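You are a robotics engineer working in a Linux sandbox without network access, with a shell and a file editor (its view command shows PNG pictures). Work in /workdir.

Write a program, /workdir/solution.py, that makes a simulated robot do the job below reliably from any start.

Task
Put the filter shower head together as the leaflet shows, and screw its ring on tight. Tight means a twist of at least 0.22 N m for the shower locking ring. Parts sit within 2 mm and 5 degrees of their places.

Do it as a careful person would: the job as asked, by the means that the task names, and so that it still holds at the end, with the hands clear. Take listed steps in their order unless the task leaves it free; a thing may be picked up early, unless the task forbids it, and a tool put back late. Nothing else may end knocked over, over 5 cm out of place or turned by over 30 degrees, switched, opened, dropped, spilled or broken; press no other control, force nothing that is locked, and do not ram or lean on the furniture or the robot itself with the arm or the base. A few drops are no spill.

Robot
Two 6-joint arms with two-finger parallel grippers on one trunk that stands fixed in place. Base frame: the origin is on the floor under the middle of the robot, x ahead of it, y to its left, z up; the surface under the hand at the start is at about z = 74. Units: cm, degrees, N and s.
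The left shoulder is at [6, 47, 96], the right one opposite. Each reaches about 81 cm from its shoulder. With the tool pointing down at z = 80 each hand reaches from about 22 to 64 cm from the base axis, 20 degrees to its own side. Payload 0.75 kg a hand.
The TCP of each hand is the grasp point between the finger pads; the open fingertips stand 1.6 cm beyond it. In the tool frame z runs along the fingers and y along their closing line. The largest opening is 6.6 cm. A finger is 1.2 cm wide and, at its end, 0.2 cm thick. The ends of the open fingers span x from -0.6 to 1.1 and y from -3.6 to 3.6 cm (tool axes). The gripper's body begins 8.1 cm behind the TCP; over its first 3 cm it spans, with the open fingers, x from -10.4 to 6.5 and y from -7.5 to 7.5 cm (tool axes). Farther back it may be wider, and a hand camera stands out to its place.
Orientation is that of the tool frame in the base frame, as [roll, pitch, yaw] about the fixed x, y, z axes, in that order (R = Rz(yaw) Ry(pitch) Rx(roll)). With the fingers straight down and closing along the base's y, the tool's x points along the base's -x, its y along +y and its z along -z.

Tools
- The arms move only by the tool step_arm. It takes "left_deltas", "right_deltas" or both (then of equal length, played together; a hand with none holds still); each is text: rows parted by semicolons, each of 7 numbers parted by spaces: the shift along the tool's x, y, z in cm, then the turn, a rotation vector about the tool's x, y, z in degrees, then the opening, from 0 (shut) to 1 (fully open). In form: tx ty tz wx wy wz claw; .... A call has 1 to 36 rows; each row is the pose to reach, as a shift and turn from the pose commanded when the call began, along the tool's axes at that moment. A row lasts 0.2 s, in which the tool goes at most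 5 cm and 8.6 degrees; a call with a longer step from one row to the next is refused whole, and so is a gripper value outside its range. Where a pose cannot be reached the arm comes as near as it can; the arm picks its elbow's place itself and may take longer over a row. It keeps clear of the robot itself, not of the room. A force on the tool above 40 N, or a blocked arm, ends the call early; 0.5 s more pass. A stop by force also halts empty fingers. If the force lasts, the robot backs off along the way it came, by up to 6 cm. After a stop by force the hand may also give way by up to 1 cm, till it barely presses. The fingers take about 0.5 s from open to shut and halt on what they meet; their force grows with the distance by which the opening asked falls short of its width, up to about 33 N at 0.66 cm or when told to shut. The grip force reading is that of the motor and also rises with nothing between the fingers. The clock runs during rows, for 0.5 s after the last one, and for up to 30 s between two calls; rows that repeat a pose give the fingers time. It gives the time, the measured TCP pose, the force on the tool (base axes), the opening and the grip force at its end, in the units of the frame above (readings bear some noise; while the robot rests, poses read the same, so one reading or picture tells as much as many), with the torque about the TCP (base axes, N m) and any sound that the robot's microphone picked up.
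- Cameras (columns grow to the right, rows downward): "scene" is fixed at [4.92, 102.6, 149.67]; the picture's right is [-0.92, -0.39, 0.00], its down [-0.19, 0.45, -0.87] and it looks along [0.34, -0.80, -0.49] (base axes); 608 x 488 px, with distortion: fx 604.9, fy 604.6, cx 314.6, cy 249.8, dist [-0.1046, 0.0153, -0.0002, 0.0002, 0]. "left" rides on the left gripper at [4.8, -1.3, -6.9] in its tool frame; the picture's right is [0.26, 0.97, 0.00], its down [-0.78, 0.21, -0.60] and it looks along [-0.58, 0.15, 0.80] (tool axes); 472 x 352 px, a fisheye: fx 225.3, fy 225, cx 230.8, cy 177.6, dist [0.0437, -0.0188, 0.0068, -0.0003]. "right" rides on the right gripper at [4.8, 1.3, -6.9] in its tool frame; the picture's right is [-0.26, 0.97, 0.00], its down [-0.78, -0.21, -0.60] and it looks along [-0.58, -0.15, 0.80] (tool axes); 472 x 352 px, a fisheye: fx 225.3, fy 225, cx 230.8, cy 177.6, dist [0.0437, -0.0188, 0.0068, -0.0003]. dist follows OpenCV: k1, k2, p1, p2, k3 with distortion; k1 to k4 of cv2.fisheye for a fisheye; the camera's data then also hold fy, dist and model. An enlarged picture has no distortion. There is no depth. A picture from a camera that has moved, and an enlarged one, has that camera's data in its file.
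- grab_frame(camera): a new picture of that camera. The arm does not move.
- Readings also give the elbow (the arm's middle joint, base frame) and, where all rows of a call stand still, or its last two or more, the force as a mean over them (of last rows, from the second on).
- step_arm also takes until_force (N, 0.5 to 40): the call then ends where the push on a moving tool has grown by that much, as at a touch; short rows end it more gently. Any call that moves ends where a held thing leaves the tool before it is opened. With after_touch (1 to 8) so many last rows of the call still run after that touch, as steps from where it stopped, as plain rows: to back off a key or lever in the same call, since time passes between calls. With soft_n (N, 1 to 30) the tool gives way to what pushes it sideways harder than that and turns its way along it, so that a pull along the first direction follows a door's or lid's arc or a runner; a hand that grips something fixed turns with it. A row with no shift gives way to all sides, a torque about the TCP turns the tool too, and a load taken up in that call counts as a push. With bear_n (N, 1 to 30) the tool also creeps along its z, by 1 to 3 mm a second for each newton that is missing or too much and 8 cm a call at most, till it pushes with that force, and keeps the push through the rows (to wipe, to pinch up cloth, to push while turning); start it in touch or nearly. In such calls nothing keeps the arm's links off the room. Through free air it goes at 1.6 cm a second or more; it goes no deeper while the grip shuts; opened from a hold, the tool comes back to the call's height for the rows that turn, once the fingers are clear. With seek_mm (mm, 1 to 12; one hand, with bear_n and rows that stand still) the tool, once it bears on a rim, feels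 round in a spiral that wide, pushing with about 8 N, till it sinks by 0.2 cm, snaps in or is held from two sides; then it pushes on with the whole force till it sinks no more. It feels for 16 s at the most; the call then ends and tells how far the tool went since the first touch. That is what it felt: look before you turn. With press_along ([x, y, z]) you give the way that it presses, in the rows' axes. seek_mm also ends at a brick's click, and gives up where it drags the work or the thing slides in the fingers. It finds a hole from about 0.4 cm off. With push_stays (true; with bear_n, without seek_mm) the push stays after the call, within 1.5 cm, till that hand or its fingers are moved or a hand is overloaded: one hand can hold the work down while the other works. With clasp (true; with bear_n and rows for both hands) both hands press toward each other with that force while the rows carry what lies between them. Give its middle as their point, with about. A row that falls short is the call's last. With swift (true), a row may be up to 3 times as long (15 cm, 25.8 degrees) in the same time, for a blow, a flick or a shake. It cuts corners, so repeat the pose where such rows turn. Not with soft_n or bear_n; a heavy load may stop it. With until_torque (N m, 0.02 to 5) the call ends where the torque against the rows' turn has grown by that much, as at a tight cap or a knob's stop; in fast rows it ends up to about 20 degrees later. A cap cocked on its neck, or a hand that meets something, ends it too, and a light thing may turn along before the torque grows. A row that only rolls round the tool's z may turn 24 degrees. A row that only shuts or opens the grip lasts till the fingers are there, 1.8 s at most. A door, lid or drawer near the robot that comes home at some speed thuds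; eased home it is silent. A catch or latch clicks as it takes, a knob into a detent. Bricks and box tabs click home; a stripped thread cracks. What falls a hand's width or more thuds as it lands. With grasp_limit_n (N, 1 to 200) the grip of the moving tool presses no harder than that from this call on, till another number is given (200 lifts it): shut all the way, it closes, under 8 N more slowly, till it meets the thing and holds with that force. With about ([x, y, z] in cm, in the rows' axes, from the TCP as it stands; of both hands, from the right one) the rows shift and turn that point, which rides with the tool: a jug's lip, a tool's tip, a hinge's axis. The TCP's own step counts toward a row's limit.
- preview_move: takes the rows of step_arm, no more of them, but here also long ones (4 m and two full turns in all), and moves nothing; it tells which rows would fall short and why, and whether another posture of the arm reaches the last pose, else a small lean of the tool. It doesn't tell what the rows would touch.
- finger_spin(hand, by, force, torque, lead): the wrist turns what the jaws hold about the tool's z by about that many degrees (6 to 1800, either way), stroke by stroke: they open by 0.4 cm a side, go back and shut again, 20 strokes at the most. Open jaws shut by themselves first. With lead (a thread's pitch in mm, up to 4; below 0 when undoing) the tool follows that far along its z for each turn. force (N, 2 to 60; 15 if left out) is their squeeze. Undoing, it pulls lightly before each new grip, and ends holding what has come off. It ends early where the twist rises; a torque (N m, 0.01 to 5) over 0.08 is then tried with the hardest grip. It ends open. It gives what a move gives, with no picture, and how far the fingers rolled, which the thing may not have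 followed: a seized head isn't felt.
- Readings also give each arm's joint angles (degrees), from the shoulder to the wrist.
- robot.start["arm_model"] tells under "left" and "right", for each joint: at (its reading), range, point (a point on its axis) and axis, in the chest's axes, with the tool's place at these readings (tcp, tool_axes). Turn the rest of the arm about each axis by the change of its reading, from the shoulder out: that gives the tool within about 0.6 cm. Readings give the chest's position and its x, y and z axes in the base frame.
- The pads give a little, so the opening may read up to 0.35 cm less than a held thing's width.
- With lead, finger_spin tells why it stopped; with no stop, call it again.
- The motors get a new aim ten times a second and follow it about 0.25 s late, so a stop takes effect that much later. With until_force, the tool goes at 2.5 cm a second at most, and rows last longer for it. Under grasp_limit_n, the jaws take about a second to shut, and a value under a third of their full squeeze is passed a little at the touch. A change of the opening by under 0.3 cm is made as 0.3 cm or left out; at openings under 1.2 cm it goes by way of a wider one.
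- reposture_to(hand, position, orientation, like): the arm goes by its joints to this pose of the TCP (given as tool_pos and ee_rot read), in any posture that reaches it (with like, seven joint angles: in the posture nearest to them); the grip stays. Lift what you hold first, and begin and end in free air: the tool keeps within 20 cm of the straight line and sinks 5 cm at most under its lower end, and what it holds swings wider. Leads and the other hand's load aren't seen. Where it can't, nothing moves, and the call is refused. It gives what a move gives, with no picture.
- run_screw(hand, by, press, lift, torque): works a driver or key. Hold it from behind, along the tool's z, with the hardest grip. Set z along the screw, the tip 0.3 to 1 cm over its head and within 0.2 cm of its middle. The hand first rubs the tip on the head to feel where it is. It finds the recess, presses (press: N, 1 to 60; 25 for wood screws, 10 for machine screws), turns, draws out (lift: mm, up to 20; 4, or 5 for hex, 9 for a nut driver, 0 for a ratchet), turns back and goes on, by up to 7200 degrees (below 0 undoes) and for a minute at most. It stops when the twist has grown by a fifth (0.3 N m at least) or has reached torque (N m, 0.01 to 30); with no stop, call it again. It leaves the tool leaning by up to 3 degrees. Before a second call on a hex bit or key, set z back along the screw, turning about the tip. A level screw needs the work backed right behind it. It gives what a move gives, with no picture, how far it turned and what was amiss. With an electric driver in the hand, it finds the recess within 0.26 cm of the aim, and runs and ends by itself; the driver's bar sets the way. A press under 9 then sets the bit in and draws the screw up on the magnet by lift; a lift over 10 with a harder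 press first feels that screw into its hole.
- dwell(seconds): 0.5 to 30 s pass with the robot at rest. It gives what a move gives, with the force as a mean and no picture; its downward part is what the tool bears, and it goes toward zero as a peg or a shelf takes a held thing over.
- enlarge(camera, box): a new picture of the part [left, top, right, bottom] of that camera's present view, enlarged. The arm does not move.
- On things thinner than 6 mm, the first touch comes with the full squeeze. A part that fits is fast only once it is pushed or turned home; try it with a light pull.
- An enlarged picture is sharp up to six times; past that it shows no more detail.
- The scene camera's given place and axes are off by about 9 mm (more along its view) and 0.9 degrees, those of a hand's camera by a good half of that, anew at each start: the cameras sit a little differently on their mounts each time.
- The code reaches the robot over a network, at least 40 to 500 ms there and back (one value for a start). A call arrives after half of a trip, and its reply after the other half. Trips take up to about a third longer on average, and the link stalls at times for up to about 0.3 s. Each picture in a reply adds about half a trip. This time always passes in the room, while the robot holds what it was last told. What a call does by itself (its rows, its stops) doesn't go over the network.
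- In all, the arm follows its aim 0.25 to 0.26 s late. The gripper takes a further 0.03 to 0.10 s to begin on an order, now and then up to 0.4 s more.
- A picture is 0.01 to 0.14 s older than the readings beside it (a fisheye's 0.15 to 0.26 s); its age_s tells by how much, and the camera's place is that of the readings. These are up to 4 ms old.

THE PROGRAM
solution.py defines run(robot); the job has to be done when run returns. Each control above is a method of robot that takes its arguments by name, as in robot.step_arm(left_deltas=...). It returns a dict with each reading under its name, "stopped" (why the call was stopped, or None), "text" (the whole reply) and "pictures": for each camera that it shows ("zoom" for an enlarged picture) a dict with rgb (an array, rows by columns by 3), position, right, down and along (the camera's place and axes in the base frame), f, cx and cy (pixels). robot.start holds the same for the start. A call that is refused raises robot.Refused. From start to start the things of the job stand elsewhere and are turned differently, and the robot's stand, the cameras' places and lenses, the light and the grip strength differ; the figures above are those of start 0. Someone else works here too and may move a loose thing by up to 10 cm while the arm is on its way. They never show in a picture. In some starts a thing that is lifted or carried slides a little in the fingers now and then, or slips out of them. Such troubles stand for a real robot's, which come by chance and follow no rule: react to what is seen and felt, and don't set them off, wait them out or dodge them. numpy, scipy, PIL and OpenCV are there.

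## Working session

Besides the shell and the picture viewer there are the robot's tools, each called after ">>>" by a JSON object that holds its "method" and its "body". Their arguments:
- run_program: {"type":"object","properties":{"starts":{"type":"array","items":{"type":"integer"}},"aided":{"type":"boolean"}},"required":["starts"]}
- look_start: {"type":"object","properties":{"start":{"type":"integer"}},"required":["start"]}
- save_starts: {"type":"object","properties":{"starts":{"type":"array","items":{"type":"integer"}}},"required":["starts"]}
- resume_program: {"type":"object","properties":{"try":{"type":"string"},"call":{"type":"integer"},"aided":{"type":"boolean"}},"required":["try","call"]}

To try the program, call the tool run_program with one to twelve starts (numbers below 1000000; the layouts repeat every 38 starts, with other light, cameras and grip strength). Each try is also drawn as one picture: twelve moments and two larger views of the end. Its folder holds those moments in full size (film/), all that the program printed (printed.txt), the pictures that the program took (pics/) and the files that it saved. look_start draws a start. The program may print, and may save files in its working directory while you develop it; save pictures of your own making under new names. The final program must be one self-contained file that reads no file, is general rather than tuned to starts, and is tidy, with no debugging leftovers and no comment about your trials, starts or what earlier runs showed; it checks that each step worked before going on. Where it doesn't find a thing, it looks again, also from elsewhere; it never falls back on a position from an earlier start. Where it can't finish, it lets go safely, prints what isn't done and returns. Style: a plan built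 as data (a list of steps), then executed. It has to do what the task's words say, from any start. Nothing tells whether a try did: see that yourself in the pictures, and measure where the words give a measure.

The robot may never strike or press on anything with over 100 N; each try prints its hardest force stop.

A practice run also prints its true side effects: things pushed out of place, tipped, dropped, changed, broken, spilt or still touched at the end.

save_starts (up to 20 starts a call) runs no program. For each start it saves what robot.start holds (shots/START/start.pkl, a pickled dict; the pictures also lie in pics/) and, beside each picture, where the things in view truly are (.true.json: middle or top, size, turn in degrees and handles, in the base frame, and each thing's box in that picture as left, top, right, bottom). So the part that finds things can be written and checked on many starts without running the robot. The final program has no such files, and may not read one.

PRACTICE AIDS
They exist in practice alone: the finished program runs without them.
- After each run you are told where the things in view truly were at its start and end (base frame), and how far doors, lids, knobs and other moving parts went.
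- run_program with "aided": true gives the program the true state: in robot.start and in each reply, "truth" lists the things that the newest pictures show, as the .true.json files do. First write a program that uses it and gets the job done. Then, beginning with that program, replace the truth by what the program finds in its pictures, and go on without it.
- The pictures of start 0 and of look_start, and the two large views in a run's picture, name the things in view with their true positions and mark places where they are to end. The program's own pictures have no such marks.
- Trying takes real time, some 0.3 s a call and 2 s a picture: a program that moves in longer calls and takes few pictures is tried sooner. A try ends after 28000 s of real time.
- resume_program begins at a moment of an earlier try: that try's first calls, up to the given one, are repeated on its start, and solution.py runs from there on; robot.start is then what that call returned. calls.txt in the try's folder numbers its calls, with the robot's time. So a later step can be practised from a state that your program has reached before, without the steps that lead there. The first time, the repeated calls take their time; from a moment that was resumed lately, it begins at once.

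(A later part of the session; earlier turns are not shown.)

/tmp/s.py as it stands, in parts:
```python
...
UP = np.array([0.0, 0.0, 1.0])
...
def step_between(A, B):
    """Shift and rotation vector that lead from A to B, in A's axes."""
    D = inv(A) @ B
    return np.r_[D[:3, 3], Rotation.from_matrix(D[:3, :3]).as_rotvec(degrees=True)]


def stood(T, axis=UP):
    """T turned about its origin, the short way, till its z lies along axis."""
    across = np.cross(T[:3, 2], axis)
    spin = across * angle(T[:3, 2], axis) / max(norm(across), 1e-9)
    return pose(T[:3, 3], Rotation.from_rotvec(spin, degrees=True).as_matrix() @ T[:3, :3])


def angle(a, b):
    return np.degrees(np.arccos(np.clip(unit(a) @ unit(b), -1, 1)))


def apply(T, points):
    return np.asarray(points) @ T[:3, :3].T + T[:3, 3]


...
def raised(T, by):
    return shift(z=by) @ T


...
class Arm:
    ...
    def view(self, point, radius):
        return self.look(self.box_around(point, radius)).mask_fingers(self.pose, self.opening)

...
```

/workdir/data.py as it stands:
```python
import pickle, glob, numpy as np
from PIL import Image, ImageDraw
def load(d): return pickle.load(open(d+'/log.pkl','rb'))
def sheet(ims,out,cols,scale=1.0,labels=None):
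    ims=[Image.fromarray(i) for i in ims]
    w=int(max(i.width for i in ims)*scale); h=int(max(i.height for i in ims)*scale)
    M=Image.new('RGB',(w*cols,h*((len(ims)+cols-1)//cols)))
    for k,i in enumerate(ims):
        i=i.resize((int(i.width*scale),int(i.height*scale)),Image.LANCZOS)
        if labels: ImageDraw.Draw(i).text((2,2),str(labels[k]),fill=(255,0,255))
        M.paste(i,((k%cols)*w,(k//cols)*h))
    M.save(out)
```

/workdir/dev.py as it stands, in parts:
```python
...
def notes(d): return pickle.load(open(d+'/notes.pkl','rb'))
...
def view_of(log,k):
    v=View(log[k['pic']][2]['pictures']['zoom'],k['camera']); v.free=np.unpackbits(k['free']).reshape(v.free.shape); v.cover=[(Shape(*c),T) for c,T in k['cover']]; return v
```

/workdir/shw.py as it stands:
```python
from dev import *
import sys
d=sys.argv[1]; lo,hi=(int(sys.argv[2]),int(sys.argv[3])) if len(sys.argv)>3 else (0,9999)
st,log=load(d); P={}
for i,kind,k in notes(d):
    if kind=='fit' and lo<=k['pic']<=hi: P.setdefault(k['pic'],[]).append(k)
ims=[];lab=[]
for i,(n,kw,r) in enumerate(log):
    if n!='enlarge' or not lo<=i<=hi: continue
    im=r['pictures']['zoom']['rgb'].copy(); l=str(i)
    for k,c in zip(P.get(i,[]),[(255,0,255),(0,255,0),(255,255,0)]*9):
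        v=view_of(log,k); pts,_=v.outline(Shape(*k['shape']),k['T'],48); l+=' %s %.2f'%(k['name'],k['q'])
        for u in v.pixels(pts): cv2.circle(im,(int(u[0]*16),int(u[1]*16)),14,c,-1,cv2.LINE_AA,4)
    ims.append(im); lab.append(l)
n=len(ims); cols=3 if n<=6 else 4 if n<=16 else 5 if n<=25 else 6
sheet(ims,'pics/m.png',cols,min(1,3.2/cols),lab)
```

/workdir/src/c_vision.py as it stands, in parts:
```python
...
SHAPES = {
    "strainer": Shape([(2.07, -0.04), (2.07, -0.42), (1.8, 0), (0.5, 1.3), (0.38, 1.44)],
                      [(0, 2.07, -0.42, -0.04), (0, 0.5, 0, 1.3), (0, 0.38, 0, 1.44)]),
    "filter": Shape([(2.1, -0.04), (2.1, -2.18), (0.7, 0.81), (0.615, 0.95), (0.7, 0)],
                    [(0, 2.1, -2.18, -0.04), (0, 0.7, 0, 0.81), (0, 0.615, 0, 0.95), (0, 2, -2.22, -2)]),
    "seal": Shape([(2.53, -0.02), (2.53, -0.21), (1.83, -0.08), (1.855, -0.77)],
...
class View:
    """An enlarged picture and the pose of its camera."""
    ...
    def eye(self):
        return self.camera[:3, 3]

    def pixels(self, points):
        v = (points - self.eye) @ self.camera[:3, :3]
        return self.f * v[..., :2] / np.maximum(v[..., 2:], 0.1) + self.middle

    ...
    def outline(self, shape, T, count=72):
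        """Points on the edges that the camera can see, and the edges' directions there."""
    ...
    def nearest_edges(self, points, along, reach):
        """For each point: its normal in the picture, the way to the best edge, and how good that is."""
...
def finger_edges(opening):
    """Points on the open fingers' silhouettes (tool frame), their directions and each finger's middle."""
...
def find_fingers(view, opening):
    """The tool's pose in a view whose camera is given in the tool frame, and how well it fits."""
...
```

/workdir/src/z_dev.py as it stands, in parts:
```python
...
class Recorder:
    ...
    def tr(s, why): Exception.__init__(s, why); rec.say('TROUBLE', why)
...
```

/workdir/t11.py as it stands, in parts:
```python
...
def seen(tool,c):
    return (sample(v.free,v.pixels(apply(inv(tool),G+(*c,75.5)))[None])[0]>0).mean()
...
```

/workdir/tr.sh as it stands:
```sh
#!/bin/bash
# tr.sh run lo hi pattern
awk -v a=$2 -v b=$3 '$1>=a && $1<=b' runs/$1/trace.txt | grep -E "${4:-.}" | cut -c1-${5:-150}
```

>>> {"method": "run_program", "body": {"starts": [39,46,52,54], "aided": true}}

```text
start 39: the program ran to its end; ended at 510 s after 284 calls; force stops 0; side effects: none; picture: runs/027_start39/film.png
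truly, at the start (base frame, cm): hand shower body middle [37.4, 15.7, 77.5], turned -63.0 degrees; mesh strainer middle [51.4, 7.2, 76.1], turned 19.0 degrees; bead filter middle [50.0, 28.7, 76.8], turned -77.0 degrees; shower seal middle [33.5, -14.3, 75.2], turned 80.0 degrees; spray plate middle [47.2, -8.0, 76.1], turned 110.0 degrees; shower locking ring middle [33.5, 1.2, 76.2], turned -88.0 degrees; green work board middle [39.8, 8.9, 74.6], turned -88.0 degrees; shower head leaflet middle [70.8, 6.9, 87.3], turned -99.0 degrees
truly, at the end (base frame, cm): hand shower body middle [40.6, 3.0, 77.5], turned -97.0 degrees; mesh strainer middle [39.7, -4.6, 76.7], turned 10.0 degrees; bead filter middle [39.8, -4.7, 77.9], turned -115.0 degrees; spray plate middle [39.8, -4.6, 80.6], turned 114.0 degrees; shower locking ring middle [39.8, -4.6, 79.7], turned -136.0 degrees; green work board middle [39.8, 8.8, 74.6], turned -88.0 degrees
Could not screw the ring tight: injected ring loss
Could not put the locking ring on: the ring is not where it was

start 46: the program ran to its end; ended at 1037 s after 706 calls; force stops 0; side effects: shower plate on the floor; picture: runs/027_start46/film.png
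truly, at the start (base frame, cm): hand shower body middle [38.0, 21.2, 77.5], turned -63.0 degrees; mesh strainer middle [30.2, -7.6, 76.1], turned 37.0 degrees; bead filter middle [43.6, -4.4, 76.8], turned -141.0 degrees; shower seal middle [53.6, 11.1, 75.6], turned -105.0 degrees; spray plate middle [45.4, -14.4, 74.9], turned 84.0 degrees; shower locking ring middle [34.2, 6.6, 76.2], turned -88.0 degrees; green work board middle [40.4, 14.4, 74.6], turned -88.0 degrees; shower head leaflet middle [70.3, 8.9, 87.3], turned -88.0 degrees
truly, at the end (base frame, cm): hand shower body middle [30.9, 10.3, 77.5], turned -89.0 degrees; mesh strainer middle [31.0, 2.7, 76.7], turned 27.0 degrees; bead filter middle [31.0, 2.8, 77.9], turned -125.0 degrees; shower seal middle [27.8, 4.7, 77.3], turned -165.0 degrees; spray plate middle [57.1, -25.5, 0.9], turned -157.0 degrees; shower locking ring middle [18.5, 9.4, 5.6], turned 66.0 degrees; green work board middle [40.4, 14.4, 74.6], turned -88.0 degrees
Could not put the strainer in: the body is not where it was
Could not lay the body within reach: the left arm was stopped: stopped in row 8 (left hand): the held thing left the tool; the commanded pose is now the measured one
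Could not put the locking ring on: the left arm was stopped: stopped in row 6 (left hand): the held thing left the tool; the commanded pose is now the measured one
Could not put the locking ring on: the ring has caught on the way down
Could not put the locking ring on: the ring is not seated
Could not find the body and the parts: not found: ring
Could not find the body and the parts: not found: ring, body
Could not find the body and the parts: not found: ring, body
Could not put the locking ring on: the ring is not where it was
Could not put the locking ring on: the ring is not where it was
Could not put the locking ring on: the ring is not where it was
Could not put the locking ring on: the ring is not where it was
Could not put the locking ring on: the ring is not where it was
Not done: the ring is not in place; the ring is not tight

start 52: the program ran to its end; ended at 64 s after 64 calls; force stops 0; side effects: none; picture: runs/027_start52/film.png
truly, at the start (base frame, cm): hand shower body middle [48.0, 10.4, 77.5], turned -64.0 degrees; mesh strainer middle [35.3, -5.4, 75.7], turned -71.0 degrees; bead filter middle [60.9, 21.4, 76.8], turned 118.0 degrees; shower seal middle [59.7, -7.8, 75.6], turned 159.0 degrees; spray plate middle [56.4, -18.1, 76.1], turned -152.0 degrees; shower locking ring middle [45.2, -5.9, 76.2], turned -51.0 degrees; green work board middle [50.4, 3.6, 74.6], turned -89.0 degrees
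truly, at the end (base frame, cm): hand shower body middle [48.0, 10.4, 77.5], turned -64.0 degrees; mesh strainer middle [35.3, -5.4, 75.7], turned -71.0 degrees; bead filter middle [60.9, 21.4, 76.8], turned 118.0 degrees; shower seal middle [59.7, -7.8, 75.6], turned 159.0 degrees; spray plate middle [56.4, -18.1, 76.1], turned -152.0 degrees; shower locking ring middle [45.2, -5.9, 76.2], turned -51.0 degrees; boat funnel middle [49.5, 63.5, 76.2], turned -90.0 degrees; funnel crown middle [41.5, 71.1, 74.6], turned -90.0 degrees
Could not find the work board: the right camera does not show the fingers clearly
Could not find the work board: the right camera does not show the fingers clearly
Could not find the work board: the right camera does not show the fingers clearly
Could not find the work board: the right camera does not show the fingers clearly
Could not find the work board: the right camera does not show the fingers clearly
Could not find the work board: the right camera does not show the fingers clearly
Could not find the work board: the right camera does not show the fingers clearly
Could not find the work board: the right camera does not show the fingers clearly
Not done: the strainer is not in place; the filter is not in place; the seal is not in place; the plate is not in place; the ring is not in place; the ring is not tight

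start 54: the program ran to its end; ended at 472 s after 358 calls; force stops 0; side effects: none; picture: runs/027_start54/film.png
truly, at the start (base frame, cm): hand shower body middle [43.2, 7.7, 77.5], turned -65.0 degrees; mesh strainer middle [57.8, -19.3, 76.1], turned -145.0 degrees; bead filter middle [56.3, 20.6, 76.8], turned 64.0 degrees; shower seal middle [55.7, -9.1, 75.6], turned -178.0 degrees; spray plate middle [39.6, -22.3, 75.6], turned 107.0 degrees; shower locking ring middle [39.0, -6.7, 76.2], turned -90.0 degrees; green work board middle [45.5, 0.8, 74.6], turned -90.0 degrees
truly, at the end (base frame, cm): hand shower body middle [36.3, 0.8, 77.5], turned -91.0 degrees; mesh strainer middle [36.1, -6.7, 76.7], turned 169.0 degrees; bead filter middle [36.2, -6.7, 77.9], turned 36.0 degrees; shower seal middle [36.2, -6.8, 79.7], turned -162.0 degrees; spray plate middle [36.2, -6.8, 80.6], turned -172.0 degrees; shower locking ring middle [36.1, -6.8, 79.7], turned -81.0 degrees; boat funnel middle [44.5, 63.5, 76.2], turned -90.0 degrees; boat funnel middle [44.5, 69.0, 76.2], turned -90.0 degrees; funnel crown middle [36.5, 71.1, 74.6], turned -90.0 degrees
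Could not lay the body within reach: the body is not where it was
Could not find the body and the parts: not found: body
Could not put the strainer in: the fingers do not get down around the strainer
Could not put the locking ring on: the ring has caught on the way down
```

```bash
cd /workdir; grep -n "TROUBLE\|DONE\|LIE" runs/027_start46/trace.txt | cut -c1-160 | head -40
```

```text
13:  7   11.5 DONE find the work board from call 0
47: 27   33.6 DONE find the body and the parts from call 8
48: 27   33.6 LIE 8.58 [35.38 -1.27 79.8 ] -90.0 ['ring']
93: 63  100.0 DONE lay the body within reach from call 28
110: 74  122.5 TROUBLE the body is not where it was
117: 80  132.7 DONE find the body and the parts from call 77
127: 87  149.4 LIE 6.68 [31.32  2.67 79.8 ] -90.0 []
140: 97  170.6 TROUBLE the left arm was stopped: stopped in row 8 (left hand): the held thing left the tool; the commanded pose is now the measured one
148:104  179.4 DONE find the body and the parts from call 102
149:104  179.4 LIE 6.43 [31.32  2.67 79.8 ] -90.0 []
172:123  212.1 DONE lay the body within reach from call 105
211:146  251.9 DONE put the strainer in from call 124
256:175  304.4 DONE put the filter in from call 147
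298:201  353.7 DONE put the seal in from call 176
341:228  399.7 DONE put the spray plate on from call 202
355:238  422.5 TROUBLE the left arm was stopped: stopped in row 6 (left hand): the held thing left the tool; the commanded pose is now the measured one
361:244  429.8 DONE find the body and the parts from call 242
399:265  470.6 TROUBLE the ring has caught on the way down
436:286  502.9 TROUBLE the ring is not seated
484:341  573.8 TROUBLE not found: ring
605:416  654.0 TROUBLE not found: ring, body
732:494  730.7 TROUBLE not found: ring, body
808:558  820.1 DONE find the body and the parts from call 495
813:561  828.7 TROUBLE the ring is not where it was
819:567  833.3 DONE find the body and the parts from call 563
824:570  844.9 TROUBLE the ring is not where it was
870:623  914.1 DONE find the body and the parts from call 573
878:628  926.1 TROUBLE the ring is not where it was
890:640  932.0 DONE find the body and the parts from call 631
895:643  947.6 TROUBLE the ring is not where it was
941:696 1015.7 DONE find the body and the parts from call 646
949:701 1028.0 TROUBLE the ring is not where it was
```

View /workdir/runs/027_start46/film.png

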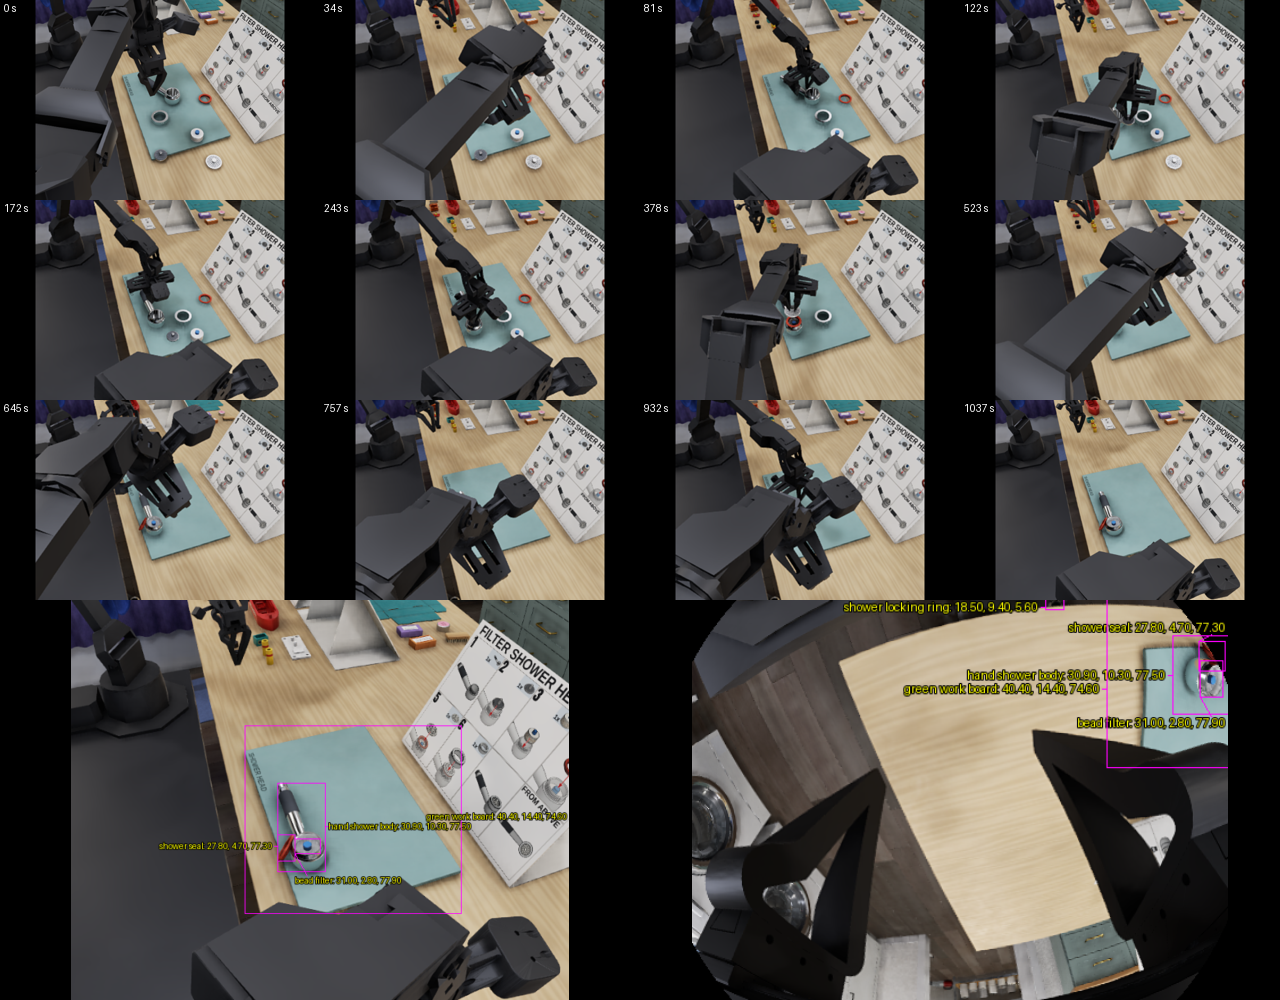

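```bash
cd /workdir && ./tr.sh 027_start46 252 287 . 210 | grep -v "fit \|held"; python3 shw.py runs/027_start46 254 287
```

```text
252  446.1    grip left 0.0 -> 5.8 22.0
253  447.9       move l [42.   4.2 79.9] miss [0.02 0.08 0.31] q [-50.  53.  55.   0.  74.  -3.] [2.1, -2.3, -7.3]
254  450.9       move l [31.5  2.2 86.9] miss [-0.09  0.02  0.15] q [-60.  38.  70.   1.  74.   2.] 
255  450.9 ALIGN ring [0.14 0.23 6.8 ] 0.19 bo[31.0, 10.4]/0/79.8/-90 ri[31.3, 2.6]/0/86.6/-104
256  453.8       move l [31.3  2.3 85.4] miss [ 0.04  0.04 -0.28] q [-60.  38.  73.   1.  71.   2.] 
257  453.8 ALIGN ring [-0.11 -0.11  5.61] 0.36 bo[31.0, 10.4]/0/79.8/-90 ri[31.0, 2.7]/1/85.4/-104
258  457.2       move l [31.4  2.1 82.9] miss [ 0.1  -0.23  0.31] q [-60.  41.  73.   1.  69.   2.] 
259  458.9       move l [31.4  2.1 82.9] miss [-0.07  0.08  0.07] q [-60.  40.  73.   1.  68.   2.] 
260  460.3       move l [31.4  2.1 82.8] miss [-0.04  0.01 -0.13] q [-60.  40.  74.   1.  68.   2.] 
260  460.3 LOW [-0.04  0.01 -0.06]
261  460.3 ALIGN ring [0.17 0.12 2.94] 0.71 bo[31.0, 10.4]/0/79.8/-90 ri[31.2, 2.6]/1/82.8/-104
262  464.5       move l [31.4  2.1 81.7] miss [-0.07  0.23 -0.73] q [-60.  41.  74.   1.  66.   2.] [1.3, -0.2, 8.8]
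263  468.9 STIR [31.44  1.97 81.79]
264  470.6       move l [31.4  2.1 81.5] miss [-0.05  0.15 -0.24] q [-60.  41.  74.   1.  66.   2.] [1.3, -3.3, 4.3]
265  470.6 ALIGN ring [0.19 0.04 1.72] 9.8 bo[31.0, 10.2]/0/79.8/-89 ri[31.2, 2.5]/9/82.2/-105
265  470.6 TROUBLE the ring has caught on the way down
266  473.2    grip left 0.0 -> 5.8 22.1
267  475.4       move l [31.4  2.  88. ] miss [-0.08  0.02 -0.  ] q [-60.  37.  70.   1.  75.   3.] 
268  477.4       move l [31.4  2.2 86.8] miss [-0.01  0.11 -0.1 ] q [-60.  31.  83.   0.  58.   2.] 
269  477.4 ALIGN ring [0.24 0.1  6.95] 1.37 bo[30.9, 10.3]/0/79.8/-89 ri[31.2, 2.5]/2/86.9/-99
270  480.1       move l [31.3  2.3 85.3] miss [-0.06 -0.08 -0.27] q [-60.  32.  84.   1.  57.   2.] 
271  480.1 ALIGN ring [0.2  0.25 5.54] 0.43 bo[30.9, 10.3]/0/79.8/-89 ri[31.2, 2.8]/1/85.4/-100
272  483.3       move l [31.1  2.6 82.9] miss [0.07 0.   0.13] q [-60.  34.  85.   0.  54.   3.] 
273  484.8       move l [31.1  2.6 82.8] miss [-0.09  0.08  0.02] q [-60.  34.  85.   1.  53.   3.] 
274  486.2       move l [31.1  2.6 82.7] miss [-0.01 -0.02  0.05] q [-60.  34.  86.   1.  53.   3.] 
274  486.2 LOW [-0.01 -0.02  0.21]
275  486.2 ALIGN ring [-0.25 -0.13  2.66] 0.37 bo[30.9, 10.3]/0/79.8/-89 ri[30.9, 3.0]/0/82.5/-100
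276  489.9       move l [31.1  2.6 81.7] miss [-0.02  0.14 -0.36] q [-60.  35.  86.   1.  52.   2.] [2.3, -1.9, 6.5]
277  491.6       move l [31.1  2.6 81.5] miss [-0.03  0.07 -0.25] q [-60.  35.  86.   0.  52.   2.] [1.3, -4.1, 7.2]
278  491.6 ALIGN ring [-0.09 -0.02  1.79] 2.04 bo[30.9, 10.3]/0/79.8/-89 ri[30.9, 2.9]/2/81.8/-99
279  494.2    grip left 6.6 -> 6.61 0.1
280  494.2 OPENED bo[30.9, 10.3]/0/79.8/-89 ri[18.5, 9.4]/0/6.5/66
281  496.4       move l [31.1  2.7 84.5] miss [ 0.02 -0.09  0.04] q [-60.  33.  85.   0.  56.   2.] [-0.8, 1.4, -8.6]
282  497.9       move l [31.1  2.8 87. ] miss [ 0.02 -0.1  -0.11] q [-60.  30.  84.   0.  60.   2.] 
283  499.8       move l [31.1  2.5 86.8] miss [0.01 0.07 0.05] q [-60.  36.  73.   1.  73.   2.] 
285  502.9       move l [31.1  2.5 89.8] miss [0.02 0.02 0.02] q [-60.  35.  69.   1.  78.   2.] 
286  502.9 SEAT ring False
286  502.9 TRUTH bo[30.9, 10.3]/0/79.8/-89 st[31.0, 2.7]/0/77.7/27 fi[31.0, 2.8]/0/79.5/-125 se[27.8, 4.7]/62/80.4/-165 pl[57.1, -25.5]/0/1.8/-157 ri[18.5, 9.4]/0/6.5/66
286  502.9 TROUBLE the ring is not seated
287  506.4       move r [ 30. -16. 110.] miss [0.11 0.11 0.33] q [ 54. -15. 105.  -3.  58.  43.] 
```

View /workdir/pics/m.png

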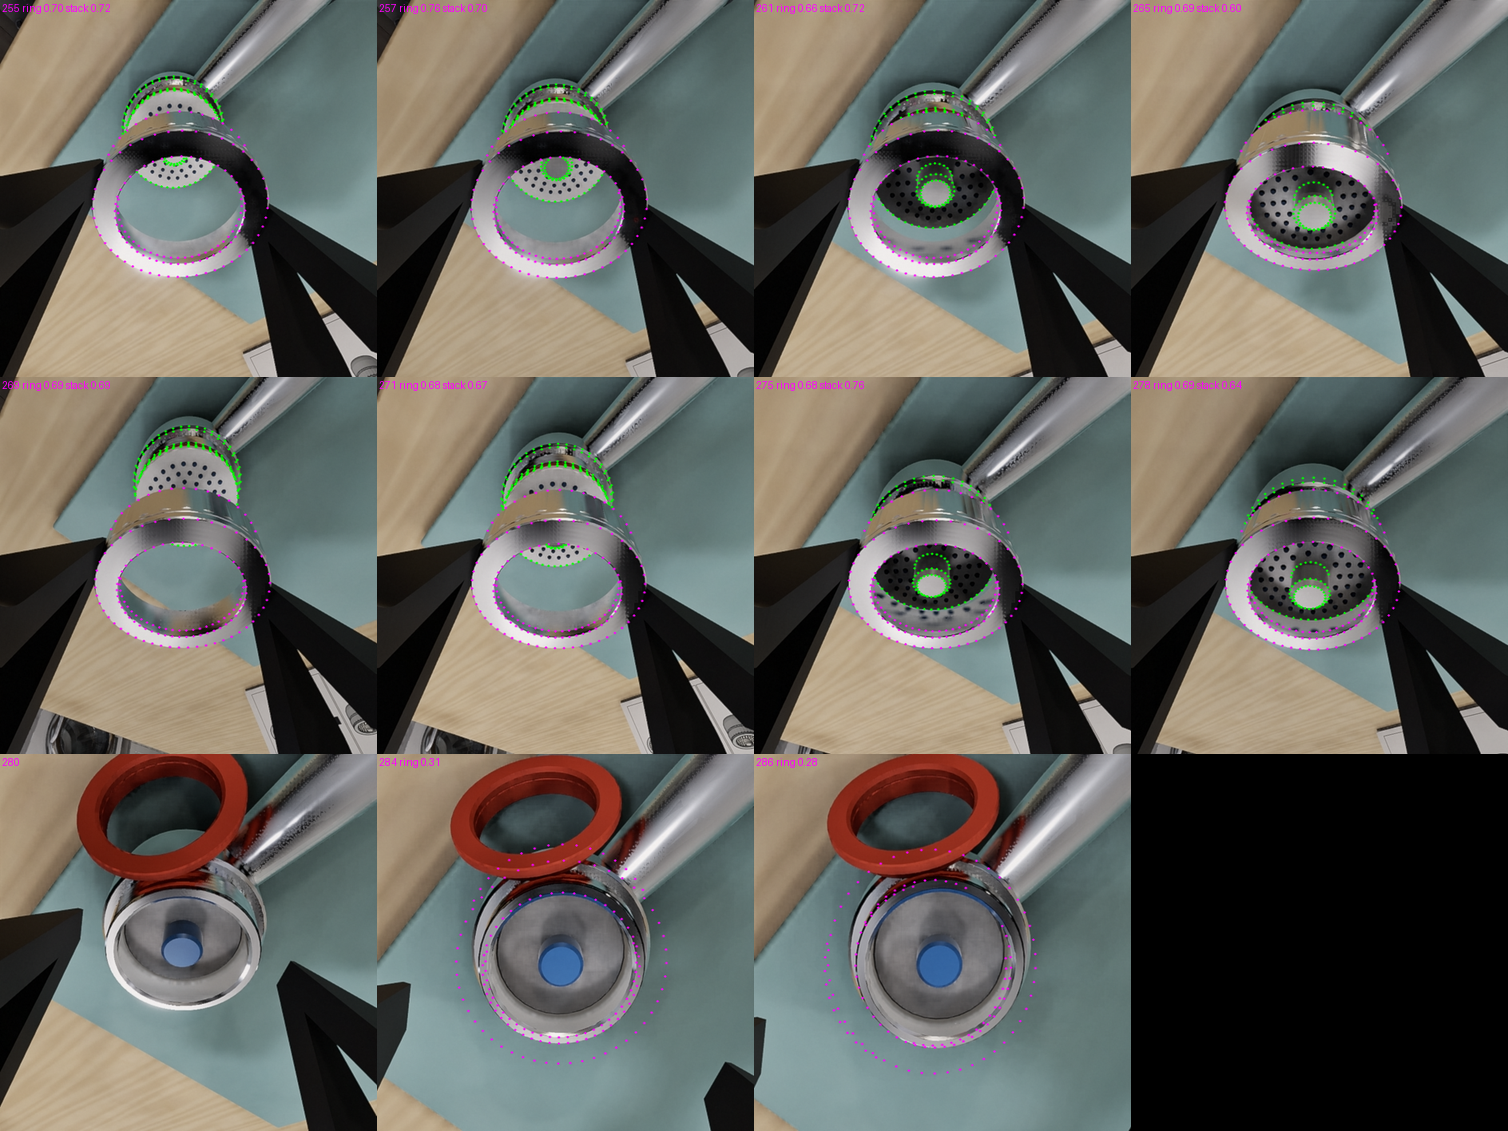

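```bash
cd /workdir && cat > t39.py <<'EOF'
from dev import *
import re
def gapfit(view, ring):
    view.cover = [(SHAPES["ring"], ring)]
    G=np.arange(0.2,2.4,0.04); S=[view.nearest_edges(*view.outline(SHAPES["plate"], raised(ring, -g)), 2)[2].mean() for g in G]
    return G[np.argmax(S)],max(S)
for d in ['026_start12','027_start46','027_start39','027_start54']:
    st,log=load('runs/'+d); N=notes('runs/'+d)
    for i,kind,k in N:
        if kind=='fit' and k['name']=='ring' and 80.9<k['T'][2,3]<82.7 and k['q']>0.42:
            r=log[k['pic']][2]; tr={t['name'].split()[-1]:t for t in r.get('truth',[])}
            if 'ring' not in tr or tr['ring']['centre'][2]<80.1: continue
            st_=[q for j,kk,q in N if kk=='fit' and q['pic']==k['pic'] and q['name']=='stack']
            v=view_of(log,k); t=tr['ring']
            g,s=gapfit(v,k['T']); g2,s2=gapfit(v,stood(k['T']))
            print(d,k['pic'],'held' if st_ else 'free','true mid %.1f tilt %d'%(t['centre'][2],t['tilt']),'| tilt %.1f gap %.2f (%.2f) stood %.2f (%.2f)'%(angle(k['T'][:3,2],UP),g,s,g2,s2),'stack z %.2f'%(k['T'][2,3]-st_[0]['T'][2,3]) if st_ else '')
EOF
python3 t39.py; grep -h " RING " runs/02[2-7]*/trace.txt | grep "/81.3/" | awk '{for(i=1;i<=NF;i++) if($i=="in") print $(i-1)}' | sort | uniq -c
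```

```text
026_start12 14 held true mid 81.7 tilt 1 | tilt 0.3 gap 2.36 (0.38) stood 2.36 (0.38) stack z 3.04
026_start12 16 held true mid 80.4 tilt 1 | tilt 0.1 gap 0.88 (0.58) stood 0.88 (0.57) stack z 1.52
026_start12 18 held true mid 80.4 tilt 1 | tilt 0.1 gap 0.88 (0.59) stood 0.88 (0.58) stack z 1.53
026_start12 32 held true mid 80.5 tilt 1 | tilt 0.5 gap 0.92 (0.57) stood 0.92 (0.61) stack z 1.53
026_start12 34 held true mid 80.3 tilt 0 | tilt 0.2 gap 0.88 (0.63) stood 0.88 (0.63) stack z 1.49
026_start12 47 held true mid 81.7 tilt 1 | tilt 0.1 gap 1.64 (0.25) stood 1.64 (0.25) stack z 2.93
026_start12 49 held true mid 81.2 tilt 5 | tilt 5.3 gap 1.28 (0.21) stood 1.60 (0.19) stack z 2.45
026_start12 51 held true mid 80.9 tilt 14 | tilt 13.9 gap 1.56 (0.17) stood 1.80 (0.24) stack z 2.06
026_start12 53 held true mid 80.7 tilt 12 | tilt 11.9 gap 1.92 (0.18) stood 1.76 (0.29) stack z 1.90
026_start12 66 held true mid 81.7 tilt 1 | tilt 0.7 gap 2.16 (0.21) stood 2.12 (0.21) stack z 2.85
026_start12 68 held true mid 80.7 tilt 1 | tilt 0.4 gap 1.24 (0.62) stood 1.24 (0.64) stack z 1.86
026_start12 70 held true mid 80.4 tilt 1 | tilt 0.4 gap 0.92 (0.41) stood 0.88 (0.42) stack z 1.45
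026_start12 80 held true mid 80.7 tilt 0 | tilt 0.3 gap 1.24 (0.57) stood 1.24 (0.59) stack z 1.74
026_start12 82 held true mid 80.6 tilt 0 | tilt 0.2 gap 1.08 (0.64) stood 1.08 (0.65) stack z 1.63
026_start12 91 held true mid 81.7 tilt 1 | tilt 0.7 gap 1.96 (0.40) stood 1.96 (0.38) stack z 2.85
026_start12 93 held true mid 81.0 tilt 0 | tilt 0.3 gap 1.44 (0.67) stood 1.44 (0.68) stack z 2.25
026_start12 95 held true mid 80.8 tilt 0 | tilt 0.3 gap 1.32 (0.66) stood 1.32 (0.66) stack z 2.10
026_start12 103 held true mid 81.6 tilt 0 | tilt 0.3 gap 1.68 (0.24) stood 1.68 (0.24) stack z 3.05
026_start12 105 held true mid 81.3 tilt 0 | tilt 0.3 gap 2.32 (0.27) stood 2.36 (0.27) stack z 2.67
026_start12 107 held true mid 81.3 tilt 1 | tilt 1.4 gap 1.68 (0.29) stood 1.72 (0.27) stack z 2.54
026_start12 117 held true mid 81.3 tilt 0 | tilt 0.5 gap 1.68 (0.22) stood 1.72 (0.23) stack z 2.66
026_start12 119 held true mid 81.3 tilt 1 | tilt 1.2 gap 1.72 (0.23) stood 1.76 (0.25) stack z 2.41
026_start12 129 held true mid 81.4 tilt 0 | tilt 0.1 gap 1.68 (0.22) stood 1.68 (0.21) stack z 2.50
026_start12 131 held true mid 81.3 tilt 0 | tilt 0.2 gap 1.68 (0.30) stood 1.68 (0.30) stack z 2.50
026_start12 140 held true mid 81.5 tilt 1 | tilt 0.7 gap 1.76 (0.67) stood 1.76 (0.64) stack z 2.63
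026_start12 142 held true mid 80.7 tilt 1 | tilt 0.7 gap 1.24 (0.70) stood 1.24 (0.65) stack z 2.04
026_start12 144 held true mid 80.7 tilt 1 | tilt 0.8 gap 1.20 (0.74) stood 1.20 (0.68) stack z 1.99
026_start12 154 held true mid 81.3 tilt 1 | tilt 0.8 gap 1.68 (0.32) stood 1.72 (0.31) stack z 2.51
026_start12 156 held true mid 81.3 tilt 1 | tilt 1.3 gap 1.68 (0.26) stood 1.72 (0.26) stack z 2.50
026_start12 158 held true mid 81.3 tilt 1 | tilt 1.7 gap 1.68 (0.23) stood 1.76 (0.25) stack z 2.56
026_start12 160 held true mid 81.3 tilt 4 | tilt 3.8 gap 1.40 (0.19) stood 1.92 (0.25) stack z 2.42
027_start46 265 held true mid 80.6 tilt 9 | tilt 9.8 gap 0.24 (0.22) stood 1.32 (0.27) stack z 1.72
027_start46 275 held true mid 81.5 tilt 0 | tilt 0.4 gap 1.76 (0.42) stood 1.76 (0.41) stack z 2.66
027_start46 278 held true mid 80.7 tilt 2 | tilt 2.0 gap 1.16 (0.43) stood 1.12 (0.55) stack z 1.79
027_start39 162 held true mid 80.4 tilt 0 | tilt 0.7 gap 0.88 (0.54) stood 0.88 (0.49) stack z 1.46
027_start39 168 free true mid 80.3 tilt 0 | tilt 0.5 gap 0.68 (0.22) stood 0.68 (0.23) 
027_start39 181 free true mid 80.3 tilt 0 | tilt 0.1 gap 0.96 (0.45) stood 0.96 (0.45) 
027_start39 193 free true mid 80.2 tilt 0 | tilt 0.0 gap 0.80 (0.41) stood 0.80 (0.41) 
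027_start54 259 held true mid 81.7 tilt 0 | tilt 0.2 gap 1.68 (0.26) stood 1.68 (0.27) stack z 2.95
027_start54 263 held true mid 80.7 tilt 11 | tilt 11.0 gap 0.52 (0.21) stood 1.60 (0.34) stack z 1.77
027_start54 275 held true mid 81.6 tilt 0 | tilt 0.4 gap 1.92 (0.56) stood 1.92 (0.56) stack z 2.79
027_start54 278 held true mid 80.6 tilt 0 | tilt 0.2 gap 1.20 (0.61) stood 1.20 (0.62) stack z 1.78
027_start54 284 free true mid 80.3 tilt 0 | tilt 0.8 gap 0.84 (0.42) stood 0.88 (0.38) 
027_start54 299 free true mid 80.3 tilt 0 | tilt 0.0 gap 0.96 (0.50) stood 0.96 (0.50) 
027_start54 311 free true mid 80.2 tilt 1 | tilt 0.1 gap 0.80 (0.31) stood 0.76 (0.31) 
      1 0.68
      3 0.72
      2 0.76
      2 0.8
      2 0.84
      6 0.88
      4 0.92
      4 0.96
      1 1.0
```

```bash
cd /workdir && ./tr.sh 027_start52 0 20 . 150; python3 shw.py runs/027_start52 0 12;  grep -h mount runs/02[1-7]*/trace.txt | grep -c False
```

```text
  0    1.6       move r [ 42. -19. 104.] miss [-0.23 -0.12  0.03] q [38. 20. 66.  0. 94. 38.] 
  1    1.6 mount right False [ 4.8   1.35 -6.96]
  2    3.8       move r [ 34. -26. 100.] miss [-0.14  0.36  0.11] q [ 36.  -1. 103.  -0.  78.  36.] 
  3    3.8 mount right False [ 4.8   1.35 -6.96]
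  4    5.8       move r [ 46. -28.  96.] miss [ 0.71 -0.34  0.13] q [26. 18. 86.  0. 77. 26.] 
  5    5.8 mount right False [ 4.8   1.35 -6.96]
  5    5.8 TROUBLE the right camera does not show the fingers clearly
  6    7.7       move l [ 42.  19. 104.] miss [-0.07 -0.05  0.37] q [-38.  20.  67.  -0.  94. -38.] 
  7    7.7 mount left True [ 5.29 -0.95 -7.94]
  8    9.8       move r [ 42. -19. 104.] miss [-0.1 -0.1 -0.2] q [38. 20. 66. -1. 94. 38.] 
  9    9.8 mount right False [ 4.8   1.35 -6.96]
 10   11.8       move r [ 34. -26. 100.] miss [-0.06  0.19 -0.01] q [ 36.  -1. 103.   0.  78.  37.] 
 11   11.8 mount right False [ 4.8   1.35 -6.96]
 12   13.9       move r [ 46. -28.  96.] miss [0.06 0.1  0.66] q [25. 19. 85. -0. 77. 25.] 
 13   13.9 mount right False [ 4.8   1.35 -6.96]
 13   13.9 TROUBLE the right camera does not show the fingers clearly
 14   15.4       move l [ 42.  19. 104.] miss [0.03 0.1  0.06] q [-38.  19.  67.   0.  93. -38.] 
 15   15.4 mount left True [ 5.3  -0.95 -7.94]
 16   17.4       move r [ 42. -19. 104.] miss [ 0.16 -0.13 -0.03] q [38. 19. 68. -0. 93. 38.] 
 17   17.4 mount right False [ 4.8   1.35 -6.96]
 18   19.5       move r [ 34. -26. 100.] miss [-0.24 -0.13 -0.45] q [ 37.  -1. 101.   0.  79.  37.] 
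 19   19.5 mount right False [ 4.8   1.35 -6.96]
 20   21.5       move r [ 46. -28.  96.] miss [-0.09  0.07  0.15] q [25. 18. 84. -0. 77. 25.] 
24
```

View /workdir/pics/m.png

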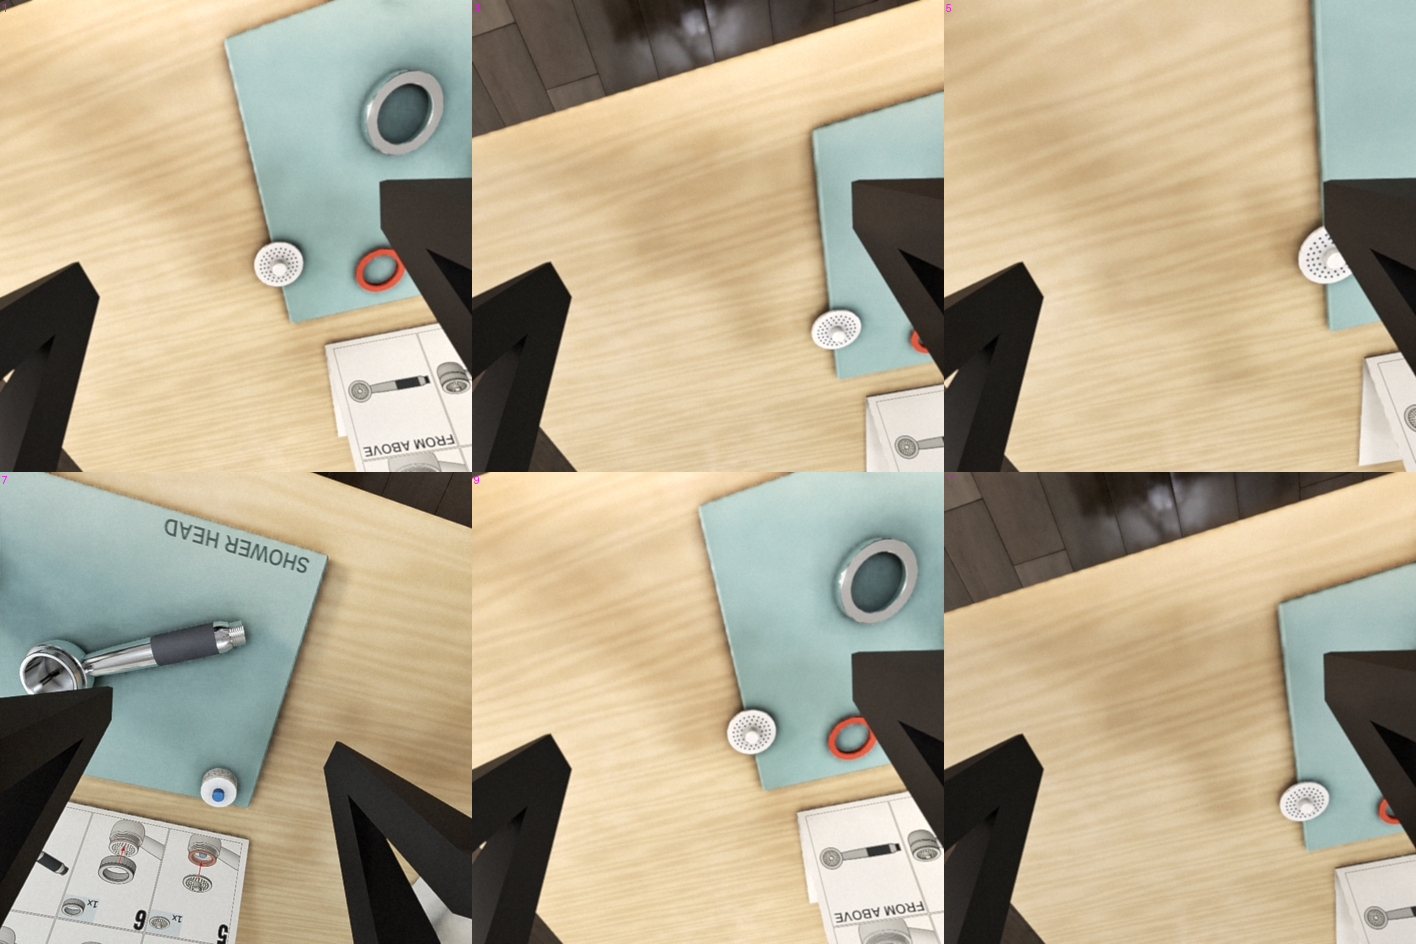

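```bash
cd /workdir && cat > t40.py <<'EOF'
from dev import *
import sys
rows=[];ims=[]
for d in sorted(glob.glob('runs/02[1-57]_*')):
    st,log=load(d); seen=set()
    for i,kind,k in notes(d):
        if kind=='look' and log[i][1].get('box')==[110,50,350,230] and (k['side'] not in seen or '52' in d and i<6):
            seen.add(k['side'])
            v=View(log[i][2]['pictures']['zoom'],k['mount']); T,s=find_fingers(v,k['opening'])
            print(d[5:],k['side'],'%.2f'%s,step_between(np.eye(4),T),(T[:3,3]@k['mount'][:3,:3]))
            if '52' in d or s<0.85:
                im=v.rgb.copy(); P=finger_edges(k['opening'])[0]
                for TT,c in ((np.eye(4),(0,255,0)),(T,(255,0,255))):
                    for u in v.pixels(apply(TT,P)): cv2.circle(im,(int(u[0]*16),int(u[1]*16)),20,c,-1,cv2.LINE_AA,4)
                ims.append(im)
sheet(ims[:6],'pics/m.png',3,1,['']*6)
EOF
python3 t40.py
```

```text
021_start0 right 0.96 [-0.24  0.34  0.33 -0.36 -0.55 -0.07] [ 0.39 -0.08  0.36]
021_start0 left 0.96 [-0.02 -0.05  1.04  0.06  0.26 -0.28] [-0.05 -0.62  0.84]
021_start13 right 0.97 [-0.24 -0.38 -0.19  0.24 -0.14 -0.06] [-0.3   0.38  0.05]
021_start13 left 0.96 [-0.54  0.09  0.27 -0.04 -0.34 -0.68] [-0.05  0.28  0.54]
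021_start17 right 0.97 [ 0.42 -0.99 -0.38  0.5   0.04  0.68] [-1.07  0.11 -0.39]
021_start17 left 0.98 [ 0.03 -0.73  0.16 -0.01  0.06 -0.15] [-0.7  -0.26 -0.  ]
021_start5 right 0.96 [-0.2   0.04  0.22 -0.1  -0.49  0.85] [0.09 0.01 0.28]
021_start5 left 0.99 [ 0.07  0.06 -0.05 -0.25 -0.17  0.18] [ 0.08 -0.01 -0.07]
022_start11 right 0.96 [-0.34 -0.25 -0.49  0.61  0.6   0.73] [-0.15  0.6  -0.16]
022_start11 left 0.96 [-0.1  -0.05 -0.44 -0.09  0.63 -0.11] [-0.08  0.33 -0.3 ]
022_start14 right 0.94 [-0.87 -0.24  1.5   0.34 -0.7  -0.25] [-0.01 -0.17  1.75]
022_start14 left 0.97 [-0.39  0.26  0.25 -0.48  0.14  0.13] [0.16 0.21 0.46]
022_start15 left 0.97 [-0.58 -0.16  0.54 -0.65 -0.79 -0.36] [-0.31  0.09  0.75]
022_start15 right 0.98 [ 0.07  0.73  0.38 -0.4   0.19  0.56] [ 0.69 -0.43  0.15]
022_start17 right 0.97 [ 0.42 -0.99 -0.38  0.5   0.04  0.68] [-1.07  0.11 -0.39]
022_start17 left 0.98 [ 0.03 -0.73  0.16 -0.02  0.06 -0.16] [-0.7  -0.26 -0.  ]
023_start1 right 0.96 [ 0.11  0.32 -0.52  0.12  0.59  0.25] [ 0.28  0.16 -0.53]
023_start1 left 0.98 [ 0.28 -0.45 -0.59 -0.32 -0.06  0.2 ] [-0.36  0.04 -0.7 ]
023_start10 right 0.95 [-0.41  0.34  0.19 -0.22  0.02 -0.2 ] [0.44 0.13 0.34]
023_start10 left 0.95 [ 0.82 -0.14 -0.9  -0.19 -0.12  0.29] [ 0.07 -0.13 -1.22]
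023_start12 right 0.95 [-0.33 -0.2   1.27  0.49  0.17 -0.19] [-0.1  -0.46  1.24]
023_start12 left 0.97 [ 0.29 -0.49 -0.19  0.62 -0.23  0.29] [-0.4  -0.22 -0.4 ]
023_start16 right 0.95 [-0.02  0.32  0.21  0.21 -0.12 -0.3 ] [ 0.32 -0.18  0.13]
023_start16 left 0.98 [-0.31  0.38  0.23 -0.46 -0.49  0.12] [0.29 0.18 0.42]
023_start4 right 0.96 [ 0.67  0.04 -0.25  0.14  0.37 -0.21] [-0.13 -0.38 -0.59]
023_start4 left 0.98 [-0.4  -0.51 -0.5  -0.3  -0.37  0.14] [-0.59  0.5  -0.25]
023_start6 right 0.98 [ 0.18 -0.03  0.76  0.13  0.23  0.41] [-0.08 -0.59  0.51]
023_start6 left 0.97 [ 0.67 -0.01 -0.58  0.08  0.57  0.06] [ 0.16 -0.18 -0.85]
023_start8 right 0.89 [ 0.53  0.01 -0.06  0.26 -0.02  0.26] [-0.13 -0.38 -0.36]
023_start8 left 0.95 [-0.08 -0.08  0.25  0.29 -0.5   0.48] [-0.1  -0.1   0.23]
023_start9 right 0.95 [-0.05  0.1  -0.22  0.31 -0.38  0.21] [ 0.11  0.15 -0.16]
023_start9 left 0.99 [ 0.39 -0.16 -0.41 -0.24 -0.31 -0.03] [-0.05 -0.09 -0.57]
024_start12 right 0.95 [-0.33 -0.2   1.27  0.49  0.17 -0.18] [-0.1  -0.46  1.24]
024_start12 left 0.97 [ 0.29 -0.49 -0.19  0.61 -0.25  0.28] [-0.4  -0.22 -0.4 ]
024_start19 right 0.98 [-0.04 -0.33  0.64  0.82  0.02  0.31] [-0.31 -0.28  0.58]
024_start19 left 0.97 [-0.91 -0.07  0.37 -0.1  -0.04  0.2 ] [-0.3   0.47  0.8 ]
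024_start2 left 0.96 [ 0.27  0.09 -0.3  -0.35  0.66 -0.17] [ 0.15 -0.01 -0.39]
024_start2 right 0.96 [0.   0.15 0.04 0.08 0.7  0.15] [ 0.14 -0.06  0.01]
024_start38 right 0.98 [ 0.43  0.15 -0.72 -0.05 -0.56 -0.52] [ 0.03  0.07 -0.84]
024_start38 left 0.97 [-0.46 -0.15  0.55  0.03 -0.38  0.5 ] [-0.27 -0.    0.69]
024_start41 left 0.98 [-0.35  0.25  0.36 -0.65 -0.46 -0.47] [0.16 0.11 0.53]
024_start41 right 0.97 [ 0.44 -0.3  -0.15  0.56  0.2   0.65] [-0.41 -0.19 -0.33]
024_start45 right 0.96 [-0.19  0.36 -0.18  0.17 -0.1  -0.19] [ 0.4   0.18 -0.09]
024_start45 left 0.98 [ 0.02 -0.52 -0.59 -0.3  -0.5   0.16] [-0.49  0.23 -0.57]
024_start51 right 0.97 [ 0.86  0.64 -0.23 -0.17  0.67 -0.44] [ 0.4  -0.66 -0.77]
024_start51 left 0.98 [ 0.14  0.19  0.36 -0.03  0.03 -0.24] [ 0.22 -0.28  0.24]
024_start56 left 0.98 [-0.4  -0.19  0.95 -0.3   0.49 -0.06] [-0.29 -0.3   0.96]
024_start56 right 0.95 [ 0.43  0.12 -0.28 -0.08 -0.21 -0.38] [ 0.   -0.19 -0.49]
025_start40 left 0.97 [-0.66  0.67  0.55 -0.87 -0.42 -0.35] [0.48 0.32 0.92]
025_start40 right 0.96 [ 0.19  0.18  0.27 -0.12  0.49  0.23] [ 0.12 -0.35  0.08]
025_start44 right 0.96 [-0.34  0.37 -0.19  0.16 -0.1   0.06] [ 0.44  0.3  -0.02]
025_start44 left 0.97 [ 0.16  0.38  0.19 -0.7   0.19 -0.01] [ 0.41 -0.16  0.12]
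025_start48 right 0.96 [ 0.51  0.75 -0.36  0.21 -0.25 -0.32] [ 0.59 -0.33 -0.7 ]
025_start48 left 0.96 [-0.87  0.25  0.63 -0.12  0.7  -0.59] [0.02 0.35 1.05]
025_start57 right 0.98 [-0.14  0.25 -0.44 -0.17 -0.6   0.27] [ 0.28  0.32 -0.31]
025_start57 left 0.97 [ 0.32  0.33  0.5  -0.29 -0.37 -0.18] [ 0.4  -0.48  0.27]
027_start39 right 0.94 [ 0.05  0.13 -0.23  0.27 -0.42  0.41] [ 0.11  0.07 -0.24]
027_start39 left 0.98 [-0.37  0.37  0.12 -0.25 -0.07 -0.96] [0.26 0.29 0.37]
027_start46 right 0.97 [-0.22  0.05  0.9   0.9  -0.51  0.15] [ 0.11 -0.38  0.85]
027_start46 left 0.96 [-0.27  0.56  0.21 -0.69  0.16 -0.13] [0.47 0.2  0.41]
027_start52 right 0.62 [ 1.03  0.27 -1.06  0.09 -0.13 -0.14] [-0.   -0.23 -1.49]
027_start52 right 0.64 [ 1.04  0.27 -1.08  0.12 -0.13 -0.16] [-0.01 -0.22 -1.51]
027_start52 right 0.62 [ 1.02  0.28 -1.02 -0.02 -0.21 -0.14] [ 0.   -0.24 -1.45]
027_start52 left 0.96 [-0.51 -0.34  1.01  0.07 -0.28 -0.17] [-0.46 -0.27  1.06]
027_start54 right 0.97 [ 0.76  0.1  -0.32  0.25  0.26 -0.24] [-0.1  -0.41 -0.71]
027_start54 left 0.98 [-0.41 -0.24  0.   -0.11  0.25  0.01] [-0.34  0.27  0.2 ]
```

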